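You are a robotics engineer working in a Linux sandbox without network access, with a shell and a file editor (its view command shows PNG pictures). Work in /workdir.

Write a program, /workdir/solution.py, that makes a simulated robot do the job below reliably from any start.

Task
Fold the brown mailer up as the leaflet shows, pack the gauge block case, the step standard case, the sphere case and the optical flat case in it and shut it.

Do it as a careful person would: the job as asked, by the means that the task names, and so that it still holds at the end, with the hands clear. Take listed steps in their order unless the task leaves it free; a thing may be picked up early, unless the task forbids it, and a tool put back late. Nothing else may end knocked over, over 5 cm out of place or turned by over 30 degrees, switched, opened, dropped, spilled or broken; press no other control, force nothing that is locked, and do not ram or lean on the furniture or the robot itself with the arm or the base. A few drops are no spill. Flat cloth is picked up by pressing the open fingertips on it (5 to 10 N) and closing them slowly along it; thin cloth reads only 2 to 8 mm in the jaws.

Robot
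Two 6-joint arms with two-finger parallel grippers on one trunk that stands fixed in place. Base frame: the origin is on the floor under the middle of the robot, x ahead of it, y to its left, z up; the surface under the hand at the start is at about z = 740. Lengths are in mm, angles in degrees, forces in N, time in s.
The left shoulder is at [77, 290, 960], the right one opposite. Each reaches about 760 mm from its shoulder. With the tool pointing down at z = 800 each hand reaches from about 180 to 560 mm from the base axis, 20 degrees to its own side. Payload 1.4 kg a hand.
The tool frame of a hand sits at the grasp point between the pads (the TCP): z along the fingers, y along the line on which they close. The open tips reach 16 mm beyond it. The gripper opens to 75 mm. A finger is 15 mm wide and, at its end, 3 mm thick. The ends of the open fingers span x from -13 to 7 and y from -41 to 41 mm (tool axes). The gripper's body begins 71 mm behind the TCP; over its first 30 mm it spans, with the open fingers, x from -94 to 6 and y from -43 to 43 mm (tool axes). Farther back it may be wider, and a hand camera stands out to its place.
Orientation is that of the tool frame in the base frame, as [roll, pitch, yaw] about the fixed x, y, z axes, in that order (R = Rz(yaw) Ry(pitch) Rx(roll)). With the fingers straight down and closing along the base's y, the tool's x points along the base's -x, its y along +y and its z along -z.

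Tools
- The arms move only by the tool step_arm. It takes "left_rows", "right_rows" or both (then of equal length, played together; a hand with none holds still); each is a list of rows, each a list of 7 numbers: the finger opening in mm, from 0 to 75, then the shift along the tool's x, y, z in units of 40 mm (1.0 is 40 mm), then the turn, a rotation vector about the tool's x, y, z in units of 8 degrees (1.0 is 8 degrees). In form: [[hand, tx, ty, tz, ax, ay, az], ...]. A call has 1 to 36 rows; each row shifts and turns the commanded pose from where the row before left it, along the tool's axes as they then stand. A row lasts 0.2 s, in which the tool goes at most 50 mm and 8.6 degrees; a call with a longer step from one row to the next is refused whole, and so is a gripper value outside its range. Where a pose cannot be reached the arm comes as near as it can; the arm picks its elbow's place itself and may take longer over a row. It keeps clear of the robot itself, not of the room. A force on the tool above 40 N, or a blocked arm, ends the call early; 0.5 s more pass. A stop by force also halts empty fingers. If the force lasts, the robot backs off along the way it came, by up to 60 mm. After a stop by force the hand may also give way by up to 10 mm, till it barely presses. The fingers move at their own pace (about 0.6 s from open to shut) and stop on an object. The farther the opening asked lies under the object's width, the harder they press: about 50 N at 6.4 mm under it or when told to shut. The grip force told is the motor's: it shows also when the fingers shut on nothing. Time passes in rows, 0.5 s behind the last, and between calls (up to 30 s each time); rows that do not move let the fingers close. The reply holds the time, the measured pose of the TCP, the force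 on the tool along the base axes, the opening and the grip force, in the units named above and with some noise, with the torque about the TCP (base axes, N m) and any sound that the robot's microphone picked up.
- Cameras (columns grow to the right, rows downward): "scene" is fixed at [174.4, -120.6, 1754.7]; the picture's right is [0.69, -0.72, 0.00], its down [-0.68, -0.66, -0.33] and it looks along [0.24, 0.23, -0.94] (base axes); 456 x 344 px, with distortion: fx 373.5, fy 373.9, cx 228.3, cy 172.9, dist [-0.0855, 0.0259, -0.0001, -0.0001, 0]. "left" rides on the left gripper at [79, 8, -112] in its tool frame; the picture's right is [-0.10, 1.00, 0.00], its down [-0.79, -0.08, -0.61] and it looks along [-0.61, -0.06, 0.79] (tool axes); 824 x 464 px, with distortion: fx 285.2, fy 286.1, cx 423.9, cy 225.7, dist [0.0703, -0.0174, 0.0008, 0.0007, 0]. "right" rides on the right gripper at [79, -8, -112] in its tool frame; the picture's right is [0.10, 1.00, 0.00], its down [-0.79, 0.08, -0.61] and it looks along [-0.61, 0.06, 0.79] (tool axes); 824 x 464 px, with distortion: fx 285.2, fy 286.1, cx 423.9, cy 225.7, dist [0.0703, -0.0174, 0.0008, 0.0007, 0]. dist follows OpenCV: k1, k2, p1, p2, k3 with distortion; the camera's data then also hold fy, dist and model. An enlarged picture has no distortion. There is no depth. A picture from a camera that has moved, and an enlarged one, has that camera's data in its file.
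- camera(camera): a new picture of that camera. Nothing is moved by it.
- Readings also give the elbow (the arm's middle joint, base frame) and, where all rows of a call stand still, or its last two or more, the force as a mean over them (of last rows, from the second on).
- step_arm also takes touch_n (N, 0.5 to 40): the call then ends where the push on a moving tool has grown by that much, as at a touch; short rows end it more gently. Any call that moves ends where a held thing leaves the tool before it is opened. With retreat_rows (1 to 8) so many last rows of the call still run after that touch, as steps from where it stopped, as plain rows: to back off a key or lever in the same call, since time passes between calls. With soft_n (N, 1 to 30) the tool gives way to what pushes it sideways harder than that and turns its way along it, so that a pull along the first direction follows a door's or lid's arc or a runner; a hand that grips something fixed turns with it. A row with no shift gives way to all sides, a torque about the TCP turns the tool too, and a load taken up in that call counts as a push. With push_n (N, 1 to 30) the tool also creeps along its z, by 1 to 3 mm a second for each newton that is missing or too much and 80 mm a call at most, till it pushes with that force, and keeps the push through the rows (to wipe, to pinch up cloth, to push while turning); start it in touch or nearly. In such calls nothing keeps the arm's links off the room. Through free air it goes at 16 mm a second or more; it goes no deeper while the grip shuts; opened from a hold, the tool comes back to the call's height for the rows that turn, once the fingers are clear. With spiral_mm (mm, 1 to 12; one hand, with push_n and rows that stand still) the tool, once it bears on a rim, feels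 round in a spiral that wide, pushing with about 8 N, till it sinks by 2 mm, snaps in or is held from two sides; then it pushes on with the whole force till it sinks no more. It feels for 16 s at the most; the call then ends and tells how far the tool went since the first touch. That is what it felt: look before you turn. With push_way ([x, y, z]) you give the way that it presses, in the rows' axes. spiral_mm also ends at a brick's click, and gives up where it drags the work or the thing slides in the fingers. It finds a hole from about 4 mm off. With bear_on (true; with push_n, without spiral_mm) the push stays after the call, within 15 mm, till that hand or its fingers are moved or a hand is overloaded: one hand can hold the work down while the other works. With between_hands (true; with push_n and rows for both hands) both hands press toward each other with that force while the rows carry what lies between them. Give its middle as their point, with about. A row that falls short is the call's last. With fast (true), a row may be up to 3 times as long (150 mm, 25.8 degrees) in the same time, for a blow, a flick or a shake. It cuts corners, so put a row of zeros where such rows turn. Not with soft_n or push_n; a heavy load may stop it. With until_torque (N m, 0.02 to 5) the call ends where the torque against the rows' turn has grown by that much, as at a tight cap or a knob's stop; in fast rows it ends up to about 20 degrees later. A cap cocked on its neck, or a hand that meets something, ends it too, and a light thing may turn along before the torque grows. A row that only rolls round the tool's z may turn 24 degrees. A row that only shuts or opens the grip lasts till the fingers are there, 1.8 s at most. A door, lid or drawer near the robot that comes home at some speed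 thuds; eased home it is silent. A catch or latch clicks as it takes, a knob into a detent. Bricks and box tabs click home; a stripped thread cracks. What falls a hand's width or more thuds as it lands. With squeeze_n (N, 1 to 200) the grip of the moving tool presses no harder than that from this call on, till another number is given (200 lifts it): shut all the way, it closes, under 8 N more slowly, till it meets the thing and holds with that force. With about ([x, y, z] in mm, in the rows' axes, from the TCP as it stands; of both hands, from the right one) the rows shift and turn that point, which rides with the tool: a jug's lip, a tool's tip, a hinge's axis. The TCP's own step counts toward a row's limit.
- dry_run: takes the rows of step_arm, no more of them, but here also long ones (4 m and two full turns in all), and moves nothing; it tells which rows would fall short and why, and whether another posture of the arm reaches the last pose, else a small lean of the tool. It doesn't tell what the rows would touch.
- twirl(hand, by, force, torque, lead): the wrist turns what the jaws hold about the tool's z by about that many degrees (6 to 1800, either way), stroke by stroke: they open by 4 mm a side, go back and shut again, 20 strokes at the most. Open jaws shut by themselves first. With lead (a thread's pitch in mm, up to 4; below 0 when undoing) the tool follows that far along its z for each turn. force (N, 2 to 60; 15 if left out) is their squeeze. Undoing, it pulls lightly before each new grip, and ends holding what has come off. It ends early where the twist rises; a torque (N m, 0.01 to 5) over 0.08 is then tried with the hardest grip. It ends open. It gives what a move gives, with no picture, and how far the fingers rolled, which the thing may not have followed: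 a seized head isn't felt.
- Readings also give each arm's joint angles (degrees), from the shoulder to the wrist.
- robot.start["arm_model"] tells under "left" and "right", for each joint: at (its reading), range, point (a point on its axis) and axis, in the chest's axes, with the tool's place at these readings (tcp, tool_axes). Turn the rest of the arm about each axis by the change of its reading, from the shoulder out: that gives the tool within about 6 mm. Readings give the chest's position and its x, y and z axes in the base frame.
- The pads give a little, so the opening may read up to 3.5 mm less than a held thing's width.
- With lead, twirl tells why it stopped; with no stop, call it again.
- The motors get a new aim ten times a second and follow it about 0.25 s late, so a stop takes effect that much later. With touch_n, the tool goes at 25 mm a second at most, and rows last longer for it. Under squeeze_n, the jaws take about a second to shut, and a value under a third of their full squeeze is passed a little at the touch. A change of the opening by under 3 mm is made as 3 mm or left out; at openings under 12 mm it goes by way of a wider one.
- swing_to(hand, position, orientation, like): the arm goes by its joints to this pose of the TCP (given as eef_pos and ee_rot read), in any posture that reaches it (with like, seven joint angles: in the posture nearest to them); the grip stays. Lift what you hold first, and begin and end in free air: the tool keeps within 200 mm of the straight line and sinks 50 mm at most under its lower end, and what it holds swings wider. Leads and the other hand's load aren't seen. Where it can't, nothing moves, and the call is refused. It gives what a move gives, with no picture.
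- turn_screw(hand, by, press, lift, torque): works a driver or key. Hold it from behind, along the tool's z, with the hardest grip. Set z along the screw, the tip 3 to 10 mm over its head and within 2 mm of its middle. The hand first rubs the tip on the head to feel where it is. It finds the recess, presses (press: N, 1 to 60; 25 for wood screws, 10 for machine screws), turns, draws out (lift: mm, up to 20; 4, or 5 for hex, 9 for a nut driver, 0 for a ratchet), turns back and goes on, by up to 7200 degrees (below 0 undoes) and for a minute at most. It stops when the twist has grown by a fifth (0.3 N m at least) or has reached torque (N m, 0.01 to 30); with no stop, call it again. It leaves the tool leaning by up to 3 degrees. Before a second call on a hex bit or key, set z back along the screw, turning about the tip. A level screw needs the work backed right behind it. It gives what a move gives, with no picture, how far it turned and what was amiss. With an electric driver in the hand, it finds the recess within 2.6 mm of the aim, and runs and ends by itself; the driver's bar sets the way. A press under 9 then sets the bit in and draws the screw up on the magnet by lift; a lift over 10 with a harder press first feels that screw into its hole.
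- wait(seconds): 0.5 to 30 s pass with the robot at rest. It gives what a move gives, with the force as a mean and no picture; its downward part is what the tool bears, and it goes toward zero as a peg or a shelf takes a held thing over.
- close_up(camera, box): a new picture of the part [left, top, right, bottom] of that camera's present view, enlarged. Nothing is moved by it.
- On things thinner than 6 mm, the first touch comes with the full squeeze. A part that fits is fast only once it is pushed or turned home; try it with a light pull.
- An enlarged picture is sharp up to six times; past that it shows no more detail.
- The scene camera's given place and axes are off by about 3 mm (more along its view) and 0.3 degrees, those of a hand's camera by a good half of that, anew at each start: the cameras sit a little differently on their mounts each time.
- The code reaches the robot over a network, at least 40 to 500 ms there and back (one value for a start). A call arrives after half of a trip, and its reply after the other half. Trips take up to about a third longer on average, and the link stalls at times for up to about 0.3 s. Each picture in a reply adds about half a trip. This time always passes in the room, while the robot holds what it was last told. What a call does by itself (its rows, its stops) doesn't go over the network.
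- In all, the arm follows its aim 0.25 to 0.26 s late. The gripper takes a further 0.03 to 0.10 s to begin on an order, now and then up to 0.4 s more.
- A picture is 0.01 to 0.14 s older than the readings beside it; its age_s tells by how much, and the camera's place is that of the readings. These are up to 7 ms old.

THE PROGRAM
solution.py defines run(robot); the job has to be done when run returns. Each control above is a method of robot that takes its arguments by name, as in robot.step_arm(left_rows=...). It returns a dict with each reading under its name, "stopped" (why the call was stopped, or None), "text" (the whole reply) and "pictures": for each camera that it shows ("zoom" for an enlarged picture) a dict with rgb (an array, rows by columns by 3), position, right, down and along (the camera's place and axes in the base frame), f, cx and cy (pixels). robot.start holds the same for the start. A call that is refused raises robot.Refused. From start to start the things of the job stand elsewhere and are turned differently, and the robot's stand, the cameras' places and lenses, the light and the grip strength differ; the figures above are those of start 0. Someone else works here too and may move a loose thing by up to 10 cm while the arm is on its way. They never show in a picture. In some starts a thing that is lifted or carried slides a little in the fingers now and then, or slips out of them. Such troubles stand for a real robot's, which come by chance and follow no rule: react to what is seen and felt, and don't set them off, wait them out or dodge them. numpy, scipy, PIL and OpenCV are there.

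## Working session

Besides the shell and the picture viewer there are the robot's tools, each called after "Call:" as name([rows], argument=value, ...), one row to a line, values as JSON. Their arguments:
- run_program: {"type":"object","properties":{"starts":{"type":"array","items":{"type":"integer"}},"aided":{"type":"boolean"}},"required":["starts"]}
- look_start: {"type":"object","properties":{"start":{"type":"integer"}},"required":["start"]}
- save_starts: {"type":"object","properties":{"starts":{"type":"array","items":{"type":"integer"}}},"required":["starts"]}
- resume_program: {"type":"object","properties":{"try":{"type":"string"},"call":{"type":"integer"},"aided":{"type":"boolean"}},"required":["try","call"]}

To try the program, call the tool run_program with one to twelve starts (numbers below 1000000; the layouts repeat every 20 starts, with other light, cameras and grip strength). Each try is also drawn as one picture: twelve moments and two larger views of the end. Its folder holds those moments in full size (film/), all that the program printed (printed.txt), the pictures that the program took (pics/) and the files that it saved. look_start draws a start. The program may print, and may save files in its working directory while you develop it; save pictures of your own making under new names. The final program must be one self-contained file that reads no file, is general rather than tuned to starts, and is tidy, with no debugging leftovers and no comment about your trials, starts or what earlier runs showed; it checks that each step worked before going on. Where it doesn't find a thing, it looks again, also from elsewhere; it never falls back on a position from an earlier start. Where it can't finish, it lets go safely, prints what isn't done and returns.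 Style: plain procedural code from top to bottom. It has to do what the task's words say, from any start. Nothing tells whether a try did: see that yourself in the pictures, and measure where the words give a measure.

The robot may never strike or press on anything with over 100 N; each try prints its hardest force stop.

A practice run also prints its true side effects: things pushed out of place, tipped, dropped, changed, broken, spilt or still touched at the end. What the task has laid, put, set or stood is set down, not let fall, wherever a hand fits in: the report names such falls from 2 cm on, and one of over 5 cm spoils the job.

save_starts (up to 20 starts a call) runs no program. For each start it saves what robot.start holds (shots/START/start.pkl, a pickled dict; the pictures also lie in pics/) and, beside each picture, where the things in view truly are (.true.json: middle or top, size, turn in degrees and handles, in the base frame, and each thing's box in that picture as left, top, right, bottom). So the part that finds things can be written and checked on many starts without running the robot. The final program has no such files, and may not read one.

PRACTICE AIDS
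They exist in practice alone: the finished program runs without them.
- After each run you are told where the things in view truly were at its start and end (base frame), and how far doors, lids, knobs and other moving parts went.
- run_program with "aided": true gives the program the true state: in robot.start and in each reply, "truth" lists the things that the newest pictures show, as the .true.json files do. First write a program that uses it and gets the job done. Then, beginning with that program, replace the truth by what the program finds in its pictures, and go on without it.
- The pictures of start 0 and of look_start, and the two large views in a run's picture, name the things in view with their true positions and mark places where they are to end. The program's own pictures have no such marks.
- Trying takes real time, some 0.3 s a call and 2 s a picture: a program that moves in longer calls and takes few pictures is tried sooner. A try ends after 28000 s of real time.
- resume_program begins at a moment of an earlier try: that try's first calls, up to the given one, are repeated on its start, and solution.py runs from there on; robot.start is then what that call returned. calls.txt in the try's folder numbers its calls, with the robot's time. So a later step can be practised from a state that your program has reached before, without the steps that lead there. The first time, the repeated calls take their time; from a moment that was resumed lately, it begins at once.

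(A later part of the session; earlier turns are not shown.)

```bash
cd /workdir; cat dev/p1.py
```

```text
"""Folds the brown mailer, packs the four cases in it and shuts it.

Frames: the world is the base frame with the table top at z = TABLE. The mailer's frame lies on the table under the
middle of its floor: u runs toward the lid, v to the left and w up. Lengths are in mm and angles in degrees.
"""
from types import SimpleNamespace

import cv2
import numpy as np
from scipy.optimize import least_squares
from scipy.spatial.transform import Rotation

TABLE = 740.0
HANDS = ('left', 'right')
SIGN = {'left': 1, 'right': -1}
OTHER = {'left': 'right', 'right': 'left'}
UP = np.array([0.0, 0.0, 1.0])

job = SimpleNamespace()


class Unfinished(Exception):
    """A step did not work, and the job cannot go on."""


# ---------------------------------------------------------------- poses

def unit(v):
    v = np.asarray(v, float)
    return v / np.linalg.norm(v)


def pose(p, R=np.eye(3)):
    T = np.eye(4)
    T[:3, :3], T[:3, 3] = R, p
    return T


def invert(T):
    return pose(-T[:3, :3].T @ T[:3, 3], T[:3, :3].T)


def turn(axis, degrees):
    x, y, z = axis
    c, s = np.cos(np.radians(degrees)), np.sin(np.radians(degrees))
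    k = 1 - c
    return np.array([[c + x * x * k, x * y * k - z * s, x * z * k + y * s],
                     [y * x * k + z * s, c + y * y * k, y * z * k - x * s],
                     [z * x * k - y * s, z * y * k + x * s, c + z * z * k]])


def turn_of(vector):
    """The rotation of a rotation vector in degrees."""
    return cv2.Rodrigues(np.radians(np.asarray(vector, float)))[0]


def vector_of(R):
    return np.degrees(Rotation.from_matrix(R).as_rotvec())


def carry(T, X):
    return np.asarray(X, float) @ T[:3, :3].T + T[:3, 3]


def nudge(T, d):
    """T shifted and turned a little along its own axes."""
    return T @ pose(d[:3], turn_of(d[3:]))


def blend(A, B, s):
    return pose(A[:3, 3] * (1 - s) + B[:3, 3] * s, A[:3, :3] @ turn_of(vector_of(A[:3, :3].T @ B[:3, :3]) * s))


def apart(A, B):
    return np.linalg.norm(A[:3, 3] - B[:3, 3]), np.linalg.norm(vector_of(A[:3, :3].T @ B[:3, :3]))


def on_table(x, y, yaw):
    return pose([x, y, TABLE], turn(UP, yaw))


def attitude(yaw=0.0, pitch=0.0, roll=0.0):
    """Fingers down; pitch points them away from the camera's side, roll toward the tool's +y."""
    return turn(UP, yaw) @ turn((1, 0, 0), roll) @ turn((0, 1, 0), -pitch) @ np.diag([-1.0, 1.0, -1.0])


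def tool_at(place, R, point=(0, 0, 16)):
    """The tool pose that puts a point of the tool at a place."""
    return pose(np.asarray(place, float) - R @ np.asarray(point, float), R)


# ---------------------------------------------------------------- arms

JOINTS = [0, 1, 3, 4, 5, 6]
STIFFNESS = np.radians([80.0, 80.0, 80.0, 10.0, 10.0, 10.0])     # N m a degree
FRICTION_LAG = np.array([0.1, 0.32, 0.19, 0.15, 0.25, 0.2])      # degrees
# The ways in which an arm differs from its readings: joint zeros, tool mount, base mount and sag under its weight.
USUAL_ERRORS = np.r_[np.zeros(16), 1.3, 0.0, 0.067, 0.0, 0.5, 0.72]
ERROR_SPREAD = np.r_[1, 1, 1, 2, 2, 2, 2, 2, 2, 0.4, 0.4, 1, 5, 5, 3, 0.5, 0.7, 1.2, 0.015, 0.02, 0.12, 0.15]


def make_arm(start, hand):
    model, chest = start['arm_model'][hand], np.array(start['chest position'])
    U, _, V = np.linalg.svd(np.array(model['tool_axes']).T)
    arm = SimpleNamespace(
        at=np.array(model['at'])[JOINTS], limits=np.array(model['range'])[JOINTS],
        points=np.array(model['point'])[JOINTS] + chest, axes=np.array([unit(model['axis'][j]) for j in JOINTS]),
        tool=pose(np.array(model['tcp']) + chest, U @ V), errors=USUAL_ERRORS.copy(), bias=np.zeros(6),
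        lag=np.zeros(6), fix=np.eye(4), grip=start[hand + '_opening'], command=read_pose(start, hand),
        load=np.zeros(6), flex=np.zeros(6), views=[], adrift=False)
    arm.q = solve(arm, arm.command, arm.at)[0]
    arm.aim = true_pose(arm, arm.q)
    return arm


def read_pose(reply, hand):
    return pose(reply[hand + '_eef_pos'], Rotation.from_euler('xyz', reply[hand + '_ee_rot'], degrees=True).as_matrix())


def chain(arm, q):
    """The tool's pose as the motors tell it, with every joint's axis and a point on it."""
    R, p, axes, points = np.eye(3), np.zeros(3), [], []
    for axis, point, angle in zip(arm.axes, arm.points, q - arm.at):
        axes.append(R @ axis)
        points.append(R @ point + p)
        Q = turn(axis, angle)
        R, p = R @ Q, p + R @ (point - Q @ point)
    return pose(p, R) @ arm.tool, np.array(axes), np.array(points)


def jacobian(axes, points, place):
    return np.vstack([np.cross(axes, place - points).T, axes.T])


def weight_torques(arm, q):
    T, axes, points = chain(arm, q)
    centres = np.array([points[0], points[1:3].mean(0), points[2:4].mean(0), points[4], points[5],
                        carry(T, [-44, 0, -85])])
    masses = np.array([0, 1.2, 1.0, 0.45, 0.35, 0.7])
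    beyond = np.cumsum(masses[::-1])[::-1, None]
    levers = np.cumsum((centres * masses[:, None])[::-1], 0)[::-1] - points * beyond
    return (levers[:, 0] * axes[:, 1] - levers[:, 1] * axes[:, 0]) * 0.00981


def true_pose(arm, q, errors=None, torques=None):
    """Where the tool truly is at these joint readings."""
    e = arm.errors if errors is None else errors
    torques = weight_torques(arm, q) if torques is None else torques
    T = nudge(chain(arm, q + e[:6] + np.r_[0, e[18:22], 0] * torques)[0], e[6:12])
    middle = pose([400, 0, TABLE])
    return invert(nudge(middle, e[12:18]) @ invert(middle)) @ T


def solve(arm, T, q):
    """Joint readings for a pose as the motors tell it, and how far they fall short."""
    scale = np.array([1, 1, 1, 150, 150, 150.0])
    for _ in range(40):
        F, axes, points = chain(arm, q)
        miss = np.r_[T[:3, 3] - F[:3, 3], np.radians(vector_of(T[:3, :3] @ F[:3, :3].T))] * scale
        if np.abs(miss).max() < 0.03:
            break
        J = jacobian(axes, points, F[:3, 3]) * scale[:, None]
        step = np.degrees(np.linalg.solve(J.T @ J + 25 * np.eye(6), J.T @ miss))
        q = np.clip(q + step * min(1, 25 / np.abs(step).max()), *arm.limits.T)
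    return q, np.linalg.norm(miss)


def solve_true(arm, T, q):
    """Joint readings at which the tool truly lies at T, and how far they fall short."""
    goal = invert(arm.fix) @ T
    for _ in range(3):
        before = q
        q, short = solve(arm, goal @ invert(true_pose(arm, q)) @ chain(arm, q)[0], q)
        if np.abs(q - before).max() < 3:
            break
    return q, short


def room_in_joints(hand, T):
    """How many degrees the joints have left at a pose; below zero where it is out of reach."""
    arm = job.arms[hand]
    q, short = solve_true(arm, T, np.array([25.0, 45, 80, 45, 90, 0]))
    return -short if short > 0.5 else min((q - arm.limits[:, 0]).min(), (arm.limits[:, 1] - q).min(), q[2] - 12)


def ease(hand, T):
    """How well a pose suits the arm: the room in its joints, or less where the hand comes near the trunk."""
    return min(room_in_joints(hand, T), (carry(T, [(98, 0, -121), (-44, 0, -230)])[:, 0].min() - 140) / 3)


def joints_now(hand):
    return solve(job.arms[hand], read_pose(job.reply, hand), np.array(job.reply[hand + '_joint angles'])[JOINTS])[0]


def where(hand):
    arm = job.arms[hand]
    return arm.fix @ true_pose(arm, joints_now(hand) - arm.flex)


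def command_for(arm, T, load):
    """Moves the arm's plan on to T. Gives the pose to command so that it gets there, pressing with the load."""
    q = solve_true(arm, T, arm.q)[0]
    arm.lag = np.clip(arm.lag + (q - arm.q) / 0.5, -1, 1)
    arm.q, arm.aim = q, T
    _, axes, points = chain(arm, q)
    push = jacobian(axes, points, carry(T, load[3:]))[:3].T @ load[:3] / 1000
    arm.flex = push * np.r_[0, arm.errors[18:22], 0]
    return chain(arm, np.clip(q + arm.bias + arm.lag * FRICTION_LAG + push / STIFFNESS + arm.flex, *arm.limits.T))[0]


def row_between(A, B, grip):
    D = invert(A) @ B
    return [float(x) for x in np.r_[grip, D[:3, 3] / 40, vector_of(D[:3, :3]) / 8]]


def move(ways, step=30.0, **options):
    """Takes each hand through its list of stops, together. A stop is a pose, or a pose with a force and the point of
    the tool that is to exert it. Tells whether the hands got through without being stopped."""
    ways = {hand: way if isinstance(way, list) else [way] for hand, way in ways.items()}
    commands = {hand: [job.arms[hand].command] for hand in ways}
    for i in range(max(map(len, ways.values()))):
        legs = {}
        for hand, way in ways.items():
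            arm, stop = job.arms[hand], way[min(i, len(way) - 1)]
            T, load = (stop[0], np.r_[stop[1], stop[2]]) if isinstance(stop, tuple) else (stop, np.r_[0, 0, 0, arm.load[3:]])
            legs[hand] = arm.aim, T, np.r_[arm.load[:3], arm.load[3:] if arm.load[:3].any() else load[3:]], load
            arm.load = load
        count = 1
        for A, B, before, after in legs.values():
            far, turned = apart(A, B)
            count = max(count, int(np.ceil(max(far / step, turned / min(6.5, step / 2), np.linalg.norm(after[:3] - before[:3]) / min(5, step / 3)))))
        for hand, (A, B, before, after) in legs.items():
            for s in np.arange(1, count + 1) / count:
                commands[hand].append(command_for(job.arms[hand], blend(A, B, s), before + (after - before) * s))
    return play(commands, **options)


def play(commands, **options):
    """Sends the commanded poses as rows, cut to the length that a row may have."""
    hands = list(commands)
    poses = [[commands[hand][0] for hand in hands]]
    for i in range(1, len(commands[hands[0]])):
        pairs = [commands[hand][i - 1:i + 1] for hand in hands]
        count = int(max(max(apart(A, B)[0] / 48, apart(A, B)[1] / 8.3) for A, B in pairs)) + 1
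        poses += [[blend(A, B, s) for A, B in pairs] for s in np.arange(1, count + 1) / count]
    for first in range(0, len(poses) - 1, 36):
        part = poses[first:first + 37]
        rows = {hand + '_rows': [row_between(a[k], b[k], job.arms[hand].grip) for a, b in zip(part, part[1:])]
                for k, hand in enumerate(hands)}
        job.reply = job.robot.step_arm(**rows, **options)
        for k, hand in enumerate(hands):
            job.arms[hand].command = part[-1][k]
        if job.reply['stopped'] or any('out of reach' in key for key in job.reply):
            for hand in HANDS if job.reply['stopped'] else hands:
                arm = job.arms[hand]
                arm.load, arm.flex, arm.adrift = np.zeros(6), np.zeros(6), True
                arm.command, arm.q, arm.aim = read_pose(job.reply, hand), joints_now(hand), where(hand)
            return False
    return True


def settle(*hands, within=1.0):
    """Works off what hands in free air lag behind their aims."""
    for _ in range(3):
        off = [hand for hand in hands if apart(where(hand), job.arms[hand].aim)[0] > within]
        if not off:
            break
        for hand in off:
            arm = job.arms[hand]
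            miss = arm.q + arm.flex - joints_now(hand)
            arm.bias = np.clip(arm.bias + 0.8 * miss, -1.2, 1.2)
            arm.lag = np.where(np.abs(miss) > 0.08, np.sign(miss), arm.lag)
        move({hand: job.arms[hand].aim for hand in off})


def set_grip(hand, opening, **options):
    arm = job.arms[hand]
    arm.grip = opening
    return play({hand: [arm.command, arm.command]}, **options)


def resync(hand):
    """After a stop the commanded pose is known only roughly: commands it anew, in free air."""
    arm = job.arms[hand]
    if arm.adrift:
        try:
            angles = Rotation.from_matrix(arm.command[:3, :3]).as_euler('xyz', degrees=True)
            job.reply = job.robot.swing_to(hand=hand, position=arm.command[:3, 3].tolist(), orientation=angles.tolist(),
                                           like=job.reply[hand + '_joint angles'])
            arm.adrift, arm.bias = False, np.zeros(6)
        except job.robot.Refused:
            pass
```

```bash
cd /workdir; cat dev/p4.py; cat dev/dbg.py; cat dev/e21.py; cat dev/e19.py
```

```text
# ---------------------------------------------------------------- folding

TIP, HEEL = (0, 0, 16), (5, 0, 16)


def cs(degrees):
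    return np.cos(np.radians(degrees)), np.sin(np.radians(degrees))


def at(hand, place, yaw=0, pitch=0, roll=0, point=TIP, force=None):
    """A stop in the mailer's frame. It is told as for the left hand, and mirrored for the right one."""
    s = SIGN[hand]
    mirror = np.array([1.0, s, 1.0])
    T = job.M @ tool_at(place * mirror, attitude(s * yaw, pitch, s * roll), point * mirror)
    return T if force is None else (T, job.M[:3, :3] @ (force * mirror), point * mirror)


def ready(hand):
    return at(hand, (-40, 200, 130), -70, 20)


def hold(hand, u, v, yaw=-80, pitch=25, roll=0, force=20):
    """Pins the card to the table with the fingertips."""
    move({hand: [at(hand, (u, v, w), yaw, pitch, roll, HEEL) for w in (90, 30, 14)]})
    settle(hand, within=2)
    move({hand: [at(hand, (u, v, 3), yaw, pitch, roll, HEEL, (0, 0, -f)) for f in (0, 2)]}, step=3)
    move({hand: at(hand, (u, v, 3), yaw, pitch, roll, HEEL, (0, 0, -force))}, step=12)


def lift(*hands, by=100):
    """Takes the load off the hands and raises them."""
    aims = {hand: job.arms[hand].aim for hand in hands}
    move({hand: [T, pose(T[:3, 3] + by * UP, T[:3, :3])] for hand, T in aims.items()})


def stand_by(*hands):
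    move({hand: ready(hand) for hand in hands}, step=40)
    for hand in hands:
        resync(hand)


def hold_floor(hand, force):
    job.arms[hand].grip = 0
    hold(hand, -12, 35, 0, 22, -15, force)


def drag(goal):
    """Slides the mailer toward a pose on the table, with two fingertips on one of its side flaps."""
    seats = [(hand, v, yaw) for hand in HANDS for v, yaw in ((180, -90), (178, -60), (172, -30))]
    shift = goal @ invert(job.M)
    hand, v, yaw = max(seats, key=lambda s: min(ease(s[0], D @ at(s[0], (0, s[1], 3), s[2], 22)) for D in (np.eye(4), shift)))
    job.arms[hand].grip = 70
    hold(hand, 0, v, yaw, 22, force=10)
    aim = job.arms[hand].aim
    pull = 3 * unit((shift @ aim - aim)[:3, 3] + 1e-6)
    seat = invert(job.M) @ aim
    move({hand: [(blend(job.M, goal, s) @ seat, pull * (s < 1) - 10 * UP, HEEL) for s in (0, 0.3, 0.6, 0.9, 1, 1)]}, step=15)
    job.M = goal
    lift(hand)


def pry(hand, u, edge, crease, angles, pitch=0):
    """Pushes the outer pad against the card's edge and lifts it by friction, round a crease that runs along u."""
    job.arms[hand].grip = 75
    pad = (pitch / 5, 37.5, 16)
    spot = lambda v, w, force=None: at(hand, (u, v, w), 0, pitch, -10, pad, force)
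    move({hand: [spot(edge + 12, 120), spot(edge + 6, 25), spot(edge + 6, 10)]})
    settle(hand); show('settled', hand, pad)
    move({hand: [spot(edge + 6, 0), spot(edge + 6, 0, (0, 0, -4))]}, step=3); show('landed', hand, pad)
    way = [spot(edge, 0, (0, -f, -4)) for f in (2, 4, 6, 8, 8, 8)]
    for angle in angles:
        c, s = cs(angle)
        way.append(spot(crease + (edge - crease) * c, (edge - crease) * s, (0, -5 * c - s, c - 5 * s)))
    move({hand: way})
    job.robot.wait(seconds=5)


def on_ear(wall, angle, ear, slant, camera, press=None):
    """The stop at which the left fingers lie in the plane of a wall's left ear, slanted toward the wall's crease.
    The camera is on the crease's side (1) or on the far side (-1)."""
    out, (c, s) = PANELS[wall][2][0], cs(slant)
    x, z = camera * np.array([-out * c, s, 0]), np.array([-out * s, -c, 0])
    radius = 35 if slant * camera > 0 else 25
    frame = job.M @ panel_frames({wall: angle, f'left {wall} ear': ear})[f'left {wall} ear']
    T = frame @ tool_at((out * (54 + radius), 110, THICK / 2), np.c_[x, np.cross(z, x), z])
    return T if press is None else (T, -press * UP, carry(invert(T) @ job.M, (out * 50, 80, 0)))


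def beside(T, v, w):
    return pose(T[:3, 3] + job.M[:3, :3] @ (0, v, w), T[:3, :3])


def grip_ear(T, dip):
    """Scoops an ear up with the lower finger and takes it by its faces. Tells whether the ear is in the jaws."""
    job.arms['left'].grip = 36
    move({'left': [blend(beside(T, 50, 70), ready('left'), 0.25), beside(T, 45, 8 - dip)]})
    settle('left')
    move({'left': [beside(T, 38, -dip), beside(T, 6, -dip), beside(T, 0, 1), beside(T, 0, 1)]}, step=10)
    set_grip('left', 0)
    return job.reply['left_opening'] > 1.2


def let_go_ear():
    T = job.arms['left'].aim
    move({'left': T})
    set_grip('left', 30)
    move({'left': [beside(T, 40, 8), blend(beside(T, 60, 70), ready('left'), 0.25)]})


def behind_ear(hand, wall, angle, ear, push=True):
    """The stop at which the fingertips bear on the outer face of an ear."""
    out = PANELS[wall][2][0]
    frame = panel_frames({wall: angle, f'left {wall} ear': ear})[f'left {wall} ear']
    radius, height, pitch, roll = [np.interp(ear, (0, 45, 90, 160), values) for values in
                                   ((40, 38, 35, 34), (31, 26, 18, 14), (56, 56, 50, 45), (-20, 5, 12, 22))]
    force = frame[:3, 2] * (0.4 + ear / 200) if push else None
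    return at(hand, carry(frame, (out * (54 + height), 85 + radius, -3.5)), -90, pitch, out * roll, TIP, force)


def fold_ear(hand, wall, angle):
    job.arms[hand].grip = 0
    first = behind_ear(hand, wall, angle, -18, False)
    side = job.M[:3, 1] * SIGN[hand]
    above = blend(pose(first[:3, 3] + 50 * side + 70 * UP, first[:3, :3]), ready(hand), 0.25)
    move({hand: [above, pose(first[:3, 3] + 30 * side + 8 * UP, first[:3, :3]), first]})
    move({hand: [behind_ear(hand, wall, angle, ear) for ear in (0, 22, 45, 67, 90, 110, 130, 155, 155)]}, step=15); show('ear', hand); angles()
    job.robot.wait(seconds=10)
    move({hand: [behind_ear(hand, wall, angle, ear, ear > 120) for ear in (150, 130, 110, 90, 70)]}, step=20)
    last = job.arms[hand].aim
    move({hand: pose(last[:3, 3] + 50 * side + 70 * UP, last[:3, :3])})


def over_side(hand, outer, rolled, opening, push=True):
    """The stop at which the inner fingertip bears on the outer face of a side flap's inner wall."""
    top = max(20, rolled - 115)
    frame = panel_frames({'left outer': outer, 'left top': top, 'left inner': rolled - top})['left inner']
    roll = np.interp(outer + rolled, (40, 120, 180, 240), (0, -15, -15, 0))
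    return at(hand, carry(frame, (-8, 190, -1.5)), 0, 22, roll, (3, -opening / 2 - 1.5, 16),
              frame[:3, 2] * np.interp(rolled, (60, 130), (2.6, 3.8)) if push else None)


def nudge_front(hand):
    """Pushes the front wall upright from outside, so that its crease comes to rest as far forward as it can."""
    spot = lambda u, w, force=None: at(hand, (u, 55, w), -35, 35, 0, TIP, force)
    job.arms[hand].grip = 0
    move({hand: [spot(-95, 110), spot(-90, 38)]})
    move({hand: [spot(-70, 38, (0.5, 0, 0)), spot(-61, 38, (1.5, 0, 0)), spot(-61, 38, (1.5, 0, 0))]}, step=10); show('nudge', hand); angles()
    move({hand: [spot(-90, 38), spot(-95, 110)]})


def nudge_back(hand, angle):
    """Pulls the back wall upright by the lid's far end."""
    spot = lambda u, v, w=183: at(hand, (u, v, w), -90, 55)
    lean = 54 + 185 / np.tan(np.radians(angle))
    job.arms[hand].grip = 75
    move({hand: [spot(lean - 20, 170, 200), spot(lean, 110), spot(lean, 50)]})
    move({hand: [spot(-15, 50), spot(-15, 50)]}, step=20); show('pull', hand); angles()
    move({hand: [spot(62, 50), spot(62, 110), spot(30, 170, 200)]})


def raise_wall(wall):
    out = PANELS[wall][2][0]
    low, swung = ((0, 1), 54) if wall == 'back' else ((30, -1), 62)
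    hold('right', out * 77, 70)
    pry('left', out * 77, 134, 85, (5, 10, 15, 22, 30, 40, 50, 55)); angles('pried')
    move({'left': at('left', (out * 77, 150, 60), 0, 0, -10, (0, 37.5, 16))}); angles('released')
    if not grip_ear(on_ear(wall, 0, 52, *low), 3): show('grip', 'left'); raise Unfinished('ear')
    lift('right')
    stand_by('right')
    move({'left': [on_ear(wall, angle, 52, *low, 5) for angle in (0, 10, 20, 30, 40, 50, swung, swung)]}); angles('up')
    job.robot.wait(seconds=10)
    move({'left': [on_ear(wall, angle, 42, *low, 3) for angle in (45, 35, 30)]})
    let_go_ear(); look('left'); angles('s1')
    job.M = true_M()
    rest = truth()[wall]['now'] if wall in truth() else 30
    grip = on_ear(wall, rest, 35, 28, 1)
    stand_by('left')
    if not grip_ear(grip, 0): show('grip', 'left'); raise Unfinished('ear 2')
    swing = lambda angles: [on_ear(wall, angle, np.interp(angle, (rest, 90, 150), (35, 0, -14)), 28, 1,
                                   np.interp(angle, (21, 150), (5, 8))) for angle in angles]
    move({'left': swing((rest, 45, 70, 90, 110, 130, 143, 143))}); show('over', 'left'); angles()
    job.robot.wait(seconds=10)
    move({'left': swing((130, 110, 100, 92))})
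    let_go_ear(); look('left'); angles('s2')


# ================= development helpers
import pickle, base64, time, zlib
np.set_printoptions(precision=1, suppress=True, linewidth=200)
SHORT={'front wall':'front','back wall':'back','outer wall':'outer','inner wall':'inner','wall top':'top','lid wing':'wing','tuck flap':'tuck','lid flap':'tuck'}
def truth():
    out={}
    for t in job.reply.get('truth',[]):
        n=t['name'].replace('brown mailer ','')
        for a,b in SHORT.items(): n=n.replace(a,b)
        out[n]=t
    return out
def abbr(k): return k if ' ' not in k else k[0].upper()+''.join(w[:2] if i<len(k.split())-2 else w[:3] for i,w in enumerate(k.split()[1:]))
def angles(tag=''):
    pickle.dump((job.robot.count,{k:v for k,v in vars(job).items() if k not in ('robot','reply','views')}),open('ck_%d.pkl'%job.robot.count,'wb'))
    t=truth(); m=t.get('brown mailer',{})
    print('  #%d'%job.robot.count,tag,m.get('centre'),m.get('yaw'),m.get('tilt') or '',' '.join('%s=%.0f'%(abbr(k),v['now']) for k,v in sorted(t.items()) if 'now' in v and abs(v['now'])>0.7))
def show(tag,hand,point=(0,0,16)):
    T=invert(job.M)@where(hand); A=invert(job.M)@job.arms[hand].aim
    print(tag,hand[0],carry(T,point),'err',carry(T,point)-carry(A,point),'a%.1f'%apart(T,A)[1],'F',-job.M[:3,:3].T@job.reply[hand+'_force'],'op',job.reply[hand+'_opening'],job.reply['stopped'] or '')
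class Counting:
    def __init__(s,robot,count=0): s.robot=robot; s.start=robot.start; s.Refused=robot.Refused; s.count=count
    def __getattr__(s,name):
        f=getattr(s.robot,name)
        def g(**k):
            s.count+=1; r=f(**k)
            if 'truth' in r and hasattr(job,'reply'): job.reply['truth']=r['truth']
            if r.get('stopped') and 'as was asked' not in r['stopped']: print('STOPPED',s.count,r['stopped'][:200])
            for key in r if not r.get('stopped') else ():
                if not ('joints allow' in key or 'times; it has' in key or 'mean force' in key or key in ('taken','stops so far','t','stopped','text','pictures','truth','chest position','chest axes') or key.split('_')[-1] in ('pos','rot','force','torque','opening','joint angles','elbow')): print('NOTE',s.count,key,':',str(r[key])[:260])
            return r
        return g
def checkpoint(name):
    state={k:v for k,v in vars(job).items() if k not in ('robot','reply')}
    pickle.dump((job.robot.count,state),open('ck_%s.pkl'%name,'wb')); print('checkpoint',name,'call',job.robot.count)
def restore(robot):
    count,state=pickle.loads(zlib.decompress(base64.b64decode(STATE)))
    vars(job).update(state); job.robot=Counting(robot,count); job.reply=robot.start
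    for a in job.arms.values(): a.flex=getattr(a,'flex',np.zeros(6)); a.adrift=getattr(a,'adrift',False)
def overlay(view,name,M=None,ang=None,C=None):
    im=(255*(view.picture['rgb']/255.)**0.6).astype(np.uint8).copy()
    for T,o in zip(frames_in(view.C if C is None else C,job.M if M is None else M,job.angles if ang is None else ang),OUTLINES):
        X=carry(T,np.c_[o,np.full(len(o),THICK/2)]); X=X[X[:,2]>10]
        if len(X)>2: cv2.polylines(im,[np.round(to_pixels(view.picture,X)*8).astype(np.int32)],True,(255,255,0),1,cv2.LINE_AA,shift=3)
    cv2.imwrite(name+'.png',im[...,::-1])
def at0(place,yaw=0,pitch=0,roll=0,point=(0,0,16),force=None):
    T=job.M@tool_at(place,attitude(yaw,pitch,roll),point)
    return T if force is None else (T,job.M[:3,:3]@np.asarray(force,float),np.asarray(point,float))
def true_M():
    m=truth()['brown mailer']; return on_table(m['centre'][0],m['centre'][1],m['yaw']+90)
def side(hand):
    pry(hand,-8,208,150,(5,10,15,22,30,45,60,75,90),15); look(hand); angles('pried')
    job.arms[hand].grip=55
    move({hand:[at(hand,(-8,190,90),0,15,-10,(3,37.5,16)),at(hand,(-8,235,90),0,22,0,(3,-29,16)),at(hand,(-8,222,12),0,22,0,(3,-29,16))]}); settle(hand); look(hand); angles('released')
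    move({hand:[over_side(hand,a,f,55) for a,f in ((0,60),(30,60),(60,65),(88,75),(92,95))]},step=15); show('up',hand,(3,-29,16)); angles()
    for f,op in ((110,50),(122,45),(134,38)):
        job.arms[hand].grip=op
        move({hand:over_side(hand,90,f,op)},step=8); show(str(f),hand,(3,-op/2-1.5,16)); angles()
    job.arms[hand].grip=0
    for v,w,F in ((74,34,5),(78,30,7),(82,27,9),(84,25,11),(84,22,14),(84,18,16)):
        move({hand:[at(hand,(-8,v,w),0,22,0,(3,0,16),(0,0,-F))]*3},step=8,squeeze_n=6); show(str((v,w)),hand,(3,0,16)); angles()
    job.robot.close_up(camera=hand,box=[280,0,560,260])
def run(robot):
    restore(robot)
    job.M=true_M()
    stand_by('right'); nudge_back('right',71); stand_by('right'); nudge_front('right'); stand_by('right'); look('right'); angles('nudged')
    T=job.arms['left'].aim; move({'left':(T,-20*UP,HEEL)},step=12)
    side('right')
def shift(x,y):
    for k in range(5):
        job.M=true_M(); goal=on_table(x,y,0)
        far,turned=apart(job.M,goal)
        if far<12 and turned<4 or k==4: break
        drag(blend(job.M,goal,1.2)); stand_by(*HANDS); look('scene'); angles('dragged')
def run(robot):
    restore(robot)
    look('scene'); job.M=true_M(); stand_by(*HANDS)
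    shift(428,-35)
    raise_wall('front')
    stand_by(*HANDS)
    shift(390,0)
    for hand in HANDS:
        job.M=true_M()
        hold_floor(OTHER[hand],14)
        for wall in ('front','back'):
            fold_ear(hand,wall,82); look(hand); angles(wall)
        if hand=='right':
            for wall in ('back','front'): nudge_wall(hand,wall)
        lift(OTHER[hand]); stand_by(*HANDS); look('scene'); angles('ears')
```

```bash
cd /workdir; cat dev/p2.py; cat dev/geo.py; cat dev/off.py
```

```text
# ---------------------------------------------------------------- the mailer's shape

THICK = 3.0


def both_sides(half):
    return half + [(u, -v) for u, v in half[::-1]]


def make_panels():
    """For each panel: its parent, a point of its crease, the way out from the crease and its outline in the blank."""
    panels = {
        'floor': (None, (0, 0), (1, 0), both_sides([(-54, 88.2), (54, 88.2)])),
        'front': ('floor', (-54, 0), (-1, 0),
                  both_sides([(-100.3, 0.1), (-102.3, 6.3), (-106, 9.8), (-111.1, 11.2), (-111.1, 85), (-54, 85)])),
        'back': ('floor', (54, 0), (1, 0), both_sides([(54, 85), (112.2, 85)])),
        'lid': ('back', (112, 0), (1, 0), both_sides([(112.2, 77.3), (216.7, 77.3)])),
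        'tuck': ('lid', (216.5, 0), (1, 0),
                 both_sides([(216.7, 72), (246, 72), (254.4, 70.3), (261.7, 65.4), (266.3, 58.4), (268.1, 50)]))}
    ear = [(57.3, 85), (57.3, 129.9), (61.3, 134), (93.4, 134), (107.5, 109.5), (109.2, 85)]
    paired = {
        'front ear': ('front', 85, [(-u, v) for u, v in ear]),
        'back ear': ('back', 85, ear),
        'outer': ('floor', 88.2, [(-53.8, 88.2), (-55.1, 95), (-55, 146.3), (55, 146.3), (55.1, 95), (53.8, 88.2)]),
        'top': ('outer', 146.3, [(-51, 146.3), (-50.5, 153), (50.5, 153), (51, 146.3)]),
        'inner': ('top', 153, [(-50.5, 153), (-47.7, 208), (-39, 208), (-36.6, 210.6), (-19.8, 210.6), (-17.3, 208),
                               (17.3, 208), (19.8, 210.6), (36.6, 210.6), (39, 208), (47.7, 208), (50.5, 153)]),
        'wing': ('lid', 77, [(115.1, 77.3), (115.9, 84.5), (119.5, 92.7), (125.3, 100.5), (134.4, 109.2),
                             (147.5, 118.6), (159, 125.3), (192.5, 125.3), (209.9, 77.3)])}
    for side, s in SIGN.items():
        for name, (parent, v, outline) in paired.items():
            panels[side + ' ' + name] = (parent if parent in panels else side + ' ' + parent, (0, s * v), (0, s),
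                                         [(a, s * b) for a, b in outline])
    return panels


def make_rim():
    """Points along the rim of every panel: their places, the rim's direction there and the panel's number."""
    places, ways, owners = [], [], []
    for k, name in enumerate(NAMES):
        corners = np.array(PANELS[name][3], float)
        for a, b in zip(corners, np.roll(corners, -1, 0)):
            count = int(np.linalg.norm(b - a) / 5)
            for s in (np.arange(count) + 0.5) / max(count, 1):
                places.append([*(a + (b - a) * s), 0])
                ways.append([*unit(b - a), 0])
                owners.append(k)
    return np.array(places), np.array(ways), np.array(owners)


def make_outline(name):
    corners = np.array(PANELS[name][3], float)
    return np.vstack([np.linspace(a, b, max(1, int(np.linalg.norm(b - a) / 15)), endpoint=False)
                      for a, b in zip(corners, np.roll(corners, -1, 0))])


PANELS = make_panels()
NAMES = list(PANELS)
RIM, RIM_WAY, RIM_OWNER = make_rim()
OUTLINES = [make_outline(name) for name in NAMES]


def panel_frames(angles):
    """Where each panel's flat coordinates go, in the mailer's frame, at these crease angles."""
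    frames = {'floor': np.eye(4)}
    for name in NAMES[1:]:
        parent, crease, out, _ = PANELS[name]
        R, c = turn((out[1], -out[0], 0), angles.get(name, 0.0)), np.array([*crease, THICK / 2])
        frames[name] = frames[parent] @ pose(c - R @ c, R)
    return frames


# ---------------------------------------------------------------- pictures

def camera_pose(picture):
    U, _, V = np.linalg.svd(np.array([picture['right'], picture['down'], picture['along']], float).T)
    return pose(picture['position'], U @ V)


def to_pixels(picture, X):
    """Pixels of points given in the camera's frame."""
    depth = np.maximum(X[..., 2], 1e-3)
    x, y = X[..., 0] / depth, X[..., 1] / depth
    if 'dist' in picture:
        k1, k2, p1, p2, _ = picture['dist']
        r2 = np.minimum(x * x + y * y, 3.5)
        g = 1 + k1 * r2 + k2 * r2 * r2
        x, y = x * g + 2 * p1 * x * y + p2 * (r2 + 2 * x * x), y * g + p1 * (r2 + 2 * y * y) + 2 * p2 * x * y
    return np.clip(np.stack([picture['f'] * x + picture['cx'], picture.get('fy', picture['f']) * y + picture['cy']], -1),
                   -5000, 5000)


def sample(image, pixels):
    return cv2.remap(image, pixels[..., 0].astype(np.float32), pixels[..., 1].astype(np.float32), cv2.INTER_LINEAR,
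                     borderMode=cv2.BORDER_REPLICATE)


def make_view(picture, C):
    """A picture with its camera's pose and its colours, taken against those of the table top."""
    image = cv2.GaussianBlur(picture['rgb'].astype(np.float32), (0, 0), 0.8) + 2
    logs = np.log(image)
    warm, green, light = logs[..., 0] - logs[..., 2], logs[..., 1] - (logs[..., 0] + logs[..., 2]) / 2, image.mean(2)
    bright = light > 0.6 * np.percentile(light, 85)
    table = bright & (warm < np.percentile(warm[bright], 15) + 0.12)
    warm, green, light = warm - np.median(warm[table]), green - np.median(green[table]), light / np.median(light[table])
    card = (warm > 0.42) & (warm < 1.05) & (green > -0.12) & (green < 0.16)
    return SimpleNamespace(picture=picture, C=C, warm=warm, green=green, light=light, card=card.astype(np.float32),
                           bare=((warm < 0.3) & (light > 0.5)).astype(np.float32))


def look(camera):
    picture = job.robot.camera(camera=camera)['pictures'][camera]
    if camera == 'scene':
        return make_view(picture, camera_pose(picture))
    mount = invert(read_pose(job.reply, camera)) @ camera_pose(picture)
    view = make_view(picture, where(camera) @ mount)
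    view.hand, view.mount, view.q = camera, mount, joints_now(camera)
    return view


def silhouette(picture, frames):
    """The rim points on the mailer's outline, for panel frames in the camera's frame: their flat places, panels,
    pixels and outward normals."""
    rows, columns = picture['rgb'].shape[:2]
    mask = np.zeros((rows, columns), np.uint8)
    for T, outline in zip(frames, OUTLINES):
        for w in (0, THICK / 2, THICK):
            X = carry(T, np.c_[outline, np.full(len(outline), w)])
            if (X[:, 2] > 10).sum() > 2:
                cv2.fillPoly(mask, [np.round(to_pixels(picture, X[X[:, 2] > 10]) * 8).astype(np.int32)], 1, shift=3)
    middle = RIM + [0, 0, THICK / 2]
    X = placed(frames, middle, RIM_OWNER)
    pixels = to_pixels(picture, X)
    along = to_pixels(picture, placed(frames, middle + RIM_WAY, RIM_OWNER)) - pixels
    size = np.linalg.norm(along, axis=1)
    normals = np.c_[along[:, 1], -along[:, 0]] / np.maximum(size, 1e-6)[:, None]
    ok = ((X[:, 2] > 30) & (np.hypot(X[:, 0], X[:, 1]) < 1.7 * X[:, 2]) & (pixels > 5).all(1)
          & (pixels < [columns - 6, rows - 6]).all(1) & (size > 0.25 * picture['f'] / np.maximum(X[:, 2], 1)))
    rise = ((to_pixels(picture, placed(frames, RIM + [0, 0, THICK], RIM_OWNER)) - pixels) * normals).sum(1)
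    ahead, behind = [sample(mask, (pixels + s * (np.abs(rise) + 2.5)[:, None] * normals)[None])[0] for s in (1, -1)]
    ok &= ahead != behind
    outward = np.where(ahead < behind, 1, -1)
    places = np.c_[RIM[:, :2], np.where(rise * outward > 0, THICK, 0)]
    return (places[ok], RIM_OWNER[ok], to_pixels(picture, placed(frames, places, RIM_OWNER))[ok],
            (normals * outward[:, None])[ok])


def placed(frames, places, owners):
    return np.einsum('nij,nj->ni', frames[owners, :3, :3], places) + frames[owners, :3, 3]


def find_edges(view, pixels, normals, reach):
    """How far along each normal the card gives way to a lit background, and whether it does."""
    s = np.arange(-reach - 3, reach + 3.01, 0.5)
    line = pixels[:, None] + s[None, :, None] * normals[:, None]
    warm, light, green = sample(view.warm, line), sample(view.light, line), sample(view.green, line)
    inside, outside, slope, s = warm[:, :-12], warm[:, 12:], warm[:, 4:-8] - warm[:, 8:-4], s[6:-6]
    ok = (inside > 0.35) & (outside < 0.3) & (inside - outside > 0.3) & (light[:, 12:] > 0.5) & (green[:, :-12] > -0.12)
    k = np.clip(np.argmax(np.where(ok, slope * (1 - 0.4 * np.abs(s) / reach), -1), 1), 1, len(s) - 2)
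    i = np.arange(len(pixels))
    a, b, c = slope[i, k - 1], slope[i, k], slope[i, k + 1]
    return s[k] + 0.5 * np.clip(0.5 * (a - c) / np.minimum(a - 2 * b + c, -1e-4), -1, 1), ok[i, k] & (b > 0.15)


def frames_in(C, M, angles):
    return invert(C) @ M @ np.array(list(panel_frames(angles).values()))


def place_camera(view, M):
    """The camera's pose as the outline of the flat blank at M shows it, or None."""
    picture, C = view.picture, view.C
    _, _, pixels, normals = silhouette(picture, frames_in(C, M, {}))
    if len(pixels) < 60:
        return None
    steps = np.arange(-48, 49, 3.0)
    shifts = np.stack(np.meshgrid(steps, steps), -1).reshape(-1, 1, 2)
    score = (sample(cv2.GaussianBlur(view.card, (0, 0), 3), pixels - 6 * normals + shifts)
             * sample(cv2.GaussianBlur(view.bare, (0, 0), 3), pixels + 6 * normals + shifts)).sum(1)
    dx, dy = np.degrees(shifts[np.argmax(score), 0] / picture['f']) * 0.85
    C = nudge(C, np.array([0, 0, 0, dy, -dx, 0]))
    for reach in (16, 12, 8, 6, 4, 3):
        places, owners, pixels, normals = silhouette(picture, frames_in(C, M, {}))
        if len(pixels) < 60:
            return None
        off, ok = find_edges(view, pixels, normals, reach)
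        X, normals, goal = carry(M, places[ok]), normals[ok], ((pixels * normals).sum(1) + off)[ok]
        for _ in range(3):
            misses = np.array([(to_pixels(picture, carry(invert(nudge(C, d)), X)) * normals).sum(1) - goal
                               for d in np.vstack([np.zeros(6), np.eye(6) * 0.01])])
            J, weight = (misses[1:] - misses[0]).T / 0.01, 1 / (1 + (misses[0] * 4 / reach) ** 2)
            C = nudge(C, -np.linalg.solve(J.T @ (J * weight[:, None]) + np.eye(6) * reach * 0.02, J.T @ (weight * misses[0])))
    good = np.abs(misses[0]) < 1
    return C if good.sum() > 70 and good.mean() > 0.75 else None


def search_blank(views):
    """The pose at which the flat blank best explains the card and the bare table in the views."""
    cell, half = 4.0, 80
    xs, ys = np.arange(-150, 1100, cell), np.arange(-700, 800, cell)
    ground = np.stack([*np.meshgrid(xs, ys, indexing='ij'), np.full((len(xs), len(ys)), TABLE)], -1)
    seen = np.zeros(ground.shape[:2], np.float32)
    for view, trust in views:
        X = carry(invert(view.C), ground)
        pixels = to_pixels(view.picture, X)
        inside = (X[..., 2] > 50) & (pixels > 0).all(-1) & (pixels < view.card.shape[::-1]).all(-1)
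        seen += trust * inside * sample(view.card - view.bare * (view.warm < 0.15), pixels)
    best = (-np.inf, None)
    for yaw in range(-70, 71, 2):
        shape = np.zeros((2 * half + 1, 2 * half + 1), np.uint8)
        for outline in OUTLINES:
            corners = (outline @ turn(UP, yaw)[:2, :2].T / cell + half)[:, ::-1]
            cv2.fillPoly(shape, [np.round(corners * 8).astype(np.int32)], 1, shift=3)
        pattern = 2.0 * shape - cv2.dilate(shape, np.ones((11, 11), np.uint8))
        _, score, _, (j, i) = cv2.minMaxLoc(cv2.matchTemplate(seen, pattern.astype(np.float32), cv2.TM_CCORR))
        best = max(best, (score, on_table(xs[i + half], ys[j + half], yaw)), key=lambda b: b[0])
    return best[1]


# ---------------------------------------------------------------- calibration

def parked(hand):
    return pose([270, SIGN[hand] * 370, 1000], attitude())


def fit_errors(arm):
    """Fits the arm's errors to the poses that its camera saw. Gives each view's miss in mm."""
    torques = [weight_torques(arm, q) for q, _ in arm.views]

    def misses(x):
        errors = USUAL_ERRORS + x * ERROR_SPREAD
        offs = [invert(true_pose(arm, q, errors, t)) @ T for (q, T), t in zip(arm.views, torques)]
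        return np.concatenate([np.r_[D[:3, 3] / 0.7, cv2.Rodrigues(D[:3, :3])[0].ravel() * 400] for D in offs] + [x * 0.5])

    found = least_squares(misses, (arm.errors - USUAL_ERRORS) / ERROR_SPREAD, loss='soft_l1', f_scale=2.0, max_nfev=6,
                          diff_step=1e-3)
    arm.errors = USUAL_ERRORS + found.x * ERROR_SPREAD
    return np.linalg.norm(found.fun[:-len(found.x)].reshape(-1, 6)[:, :3], axis=1) * 0.7


def calibrate(hand):
    """Looks at the flat blank from the postures that the job uses, and learns where the hand truly is."""
    arm, s = job.arms[hand], SIGN[hand]
    stops = [(-20, 110, 170, 0, 10, 0), (-60, 170, 90, 10, 0, -20), (0, 170, 80, -60, 10, 0), (70, 120, 100, -100, 25, 0),
             (130, 60, 130, -70, 10, 15), (40, 0, 90, -30, 0, 20), (-30, -40, 110, -10, 25, -15), (-80, 10, 80, 20, 20, 0),
             (-60, 60, 70, -80, 30, -15), (0, 90, 70, -90, 0, 15)]
    for u, v, w, yaw, pitch, roll in stops:
        T = job.M @ tool_at([u, s * v, w], attitude(s * yaw, pitch, s * roll))
        if room_in_joints(hand, T) < 3:
            continue
        move({hand: [T, T]}, step=40)
        view = look(hand)
        C = place_camera(view, job.M)
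        if C is not None:
            arm.views.append((view.q, C @ invert(view.mount)))
            if len(arm.views) == 1:
                fit_errors(arm)
                arm.aim = true_pose(arm, arm.q)
    if len(arm.views) < 5:
        return False
    misses = fit_errors(arm)
    arm.aim = true_pose(arm, arm.q)
    move({hand: [pose(arm.aim[:3, 3] + 100 * UP, arm.aim[:3, :3]), parked(hand)]}, step=40)
    print(hand, 'misses', misses.round(1), 'errors', arm.errors.round(1))
    return np.sort(misses)[-2] < 3


def begin(robot):
    job.robot, job.reply = robot, robot.start
    job.arms = {hand: make_arm(robot.start, hand) for hand in HANDS}
    job.angles = {}


def find_blank():
    for hand in HANDS:
        job.arms[hand].grip = 0
    first = [(make_view(p, camera_pose(p)), 1.0 if name == 'scene' else 0.3) for name, p in job.robot.start['pictures'].items()]
    move({hand: parked(hand) for hand in HANDS}, step=40)
    job.M = search_blank(first + [(look('scene'), 1.0)])
    for hand in HANDS:
        calibrate(hand)

# ================= offline geometry (dev only)
from scipy.spatial import cKDTree
def _poly_pts(poly,h):
    poly=np.array(poly,float); pts=[np.linspace(a,b,max(1,int(np.linalg.norm(b-a)/h*1.5)),endpoint=False) for a,b in zip(poly,np.roll(poly,-1,0))]
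    lo,hi=poly.min(0),poly.max(0)
    g=[(x,y) for x in np.arange(lo[0],hi[0],h) for y in np.arange(lo[1],hi[1],h) if cv2.pointPolygonTest(poly.astype(np.float32),(x,y),False)>0]
    return np.vstack(pts+([np.array(g)] if g else []))
def _box(x,y,z,h=8):
    ax=[np.linspace(a,b,max(2,int((b-a)/h)+2)) for a,b in (x,y,z)]
    G=np.stack(np.meshgrid(*ax,indexing='ij'),-1); m=np.ones(G.shape[:3],bool); m[1:-1,1:-1,1:-1]=False
    return G[m]
def _cyl(a,b,r,h=10):
    a,b=np.array(a,float),np.array(b,float); d=unit(b-a); e=unit(np.cross(d,[.3,.5,.8])); f=np.cross(d,e)
    ph=np.linspace(0,2*np.pi,int(6.3*r/h)+2,endpoint=False); ring=np.outer(np.cos(ph),e)+np.outer(np.sin(ph),f)
    return np.vstack([p+r*ring for p in np.linspace(a,b,int(np.linalg.norm(b-a)/h)+2)]+[a+r/2*ring,b+r/2*ring])
_F=_poly_pts([(6,16),(-6,16),(-22,-8),(-52,-35),(-90,-52),(-90,-62),(6,-62)],5)
_FT=np.interp(-_F[:,1],[-16,10,35,55],[2.7,8,18,27])
_BODY=np.vstack([_box((-94,7),(-48,48),(-85,-62)),_cyl((-44,0,-85),(-44,0,-135),30),_box((-20,95),(-12,12),(-135,-118)),_box((66,98),(-22,22),(-140,-105))])
def finger_pts(op): return np.vstack([np.c_[_F[:,0],s*(op/2+t),_F[:,1]] for s in (1,-1) for t in (0*_FT,_FT)])
def hand_pts(T,op): return carry(T,np.vstack([finger_pts(op),_BODY]))
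def arm_pts(hand,q):
    T,ax,pt=chain(job.arms[hand],q); z=ax[5]*np.sign(ax[5]@T[:3,2]); w=pt[5]-z*35; out=unit(pt[4]-w)
    return np.vstack([_cyl(pt[5],pt[5]-z*62,31),_cyl(w,w+out*85,31),_cyl(pt[3]-ax[3]*36,pt[3]+ax[3]*36,33),_cyl(pt[3],w+out*60,28),_cyl(pt[3],pt[2]+(pt[3]-pt[2])*.1,36,16)])
PANEL_PTS={n:_poly_pts(PANELS[n][3],5) for n in NAMES}
def card_pts(ang,M=None):
    fr=panel_frames(ang); M=job.M if M is None else M
    return {n:carry(M@fr[n],np.c_[p,np.full(len(p),1.5)]) for n,p in PANEL_PTS.items()}
def gap(A,B): return cKDTree(A).query(B,distance_upper_bound=150)[0].min()
Q0=np.array([25.0,45,80,45,90,0])
def examine(poses,ang=None,ops={},quiet=False,tag=''):
    """poses: hand -> stop. prints joints, room, clearances."""
    res={}; clouds={}; cmd={}
    for h,stop in poses.items():
        T,F,pt=stop if isinstance(stop,tuple) else (stop,np.zeros(3),np.zeros(3))
        a=job.arms[h]; q,short=solve_true(a,T,Q0); _,ax,P=chain(a,q)
        dq=jacobian(ax,P,carry(T,pt))[:3].T@F/1000/STIFFNESS; qc=q+dq
        room=-short if short>.5 else min(min((x-a.limits[:,0]).min(),(a.limits[:,1]-x).min(),x[2]-12) for x in (q,qc))
        H=hand_pts(T,ops.get(h,0)); A=arm_pts(h,q); clouds[h]=np.vstack([H,A]); Tc=chain(a,qc)[0]
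        cmd[h]=(hand_pts(Tc,ops.get(h,0)),arm_pts(h,qc))
        far=np.linalg.norm(H-carry(T,(0,0,16)),axis=1)>ops.get(h,0)/2+14
        r=dict(q=q,room=room,off=apart(Tc,T),table=clouds[h][np.r_[far,np.ones(len(A),bool)]][:,2].min()-TABLE,minx=min(clouds[h][:len(H)+400,0].min(),cmd[h][0][:,0].min()))
        if ang is not None:
            tr=cKDTree(clouds[h]); tf=cKDTree(clouds[h][np.r_[far,np.ones(len(A),bool)]])
            r['card']={n:round(tf.query(p,distance_upper_bound=60)[0].min()-1.5) for n,p in card_pts(ang).items() if tf.query(p,distance_upper_bound=14)[0].min()<14}
        res[h]=r
    if len(poses)==2:
        res['hands']=gap(clouds['left'],clouds['right']); res['cmd']=min(gap(cmd['left'][1],np.vstack(cmd['right'])),gap(cmd['right'][1],np.vstack(cmd['left'])))
    if not quiet:
        print(tag,*['%s q%s room %.0f off %.0f/%.0f tab %.0f x %.0f %s |'%(h[0],res[h]['q'].round().astype(int).tolist(),res[h]['room'],*res[h]['off'],res[h]['table'],res[h]['minx'],res[h].get('card','')) for h in poses],*['%s %.0f'%(k,min(res[k],999)) for k in ('hands','cmd') if k in res])
    res['clouds']=clouds
    return res
def draw(res,ang,size=420,scale=0.85):
    """three views in the mailer's frame: from the front, from the left, from above"""
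    Mi=invert(job.M); ims=[]
    fr=panel_frames(ang)
    for ax in (((0,-1,0),(0,0,-1),(0,0,110)),((-1,0,0),(0,0,-1),(20,0,110)),((0,-1,0),(-1,0,0),(20,0,0))):
        im=np.full((size,size,3),255,np.uint8); A=np.array(ax[:2],float); P=lambda X:((X-ax[2])@A.T*scale+size/2)
        for h,c in (('left',(230,150,150)),('right',(150,200,150))):
            if h in res['clouds']:
                for p in P(carry(Mi,res['clouds'][h])).astype(int): cv2.circle(im,tuple(p.tolist()),1,c,-1)
        for n in NAMES:
            o=np.array(PANELS[n][3],float); cv2.polylines(im,[(P(carry(fr[n],np.c_[o,np.full(len(o),1.5)]))*8).astype(np.int32)],True,(0,60,140),1,cv2.LINE_AA,shift=3)
        ims.append(im)
    return np.hstack(ims)
def offline(x=370,y=0,yaw=0):
    st=pickle.load(open('/workdir/shots/0/start.pkl','rb')); job.arms={h:make_arm(st,h) for h in HANDS}; job.M=on_table(x,y,yaw); job.angles={}
# offline loader: exec the parts, no robot
import pickle,sys,json,glob
def load(*parts):
    g={}
    exec(''.join(open('/workdir/dev/%s.py'%p).read() for p in parts),g); return g
```

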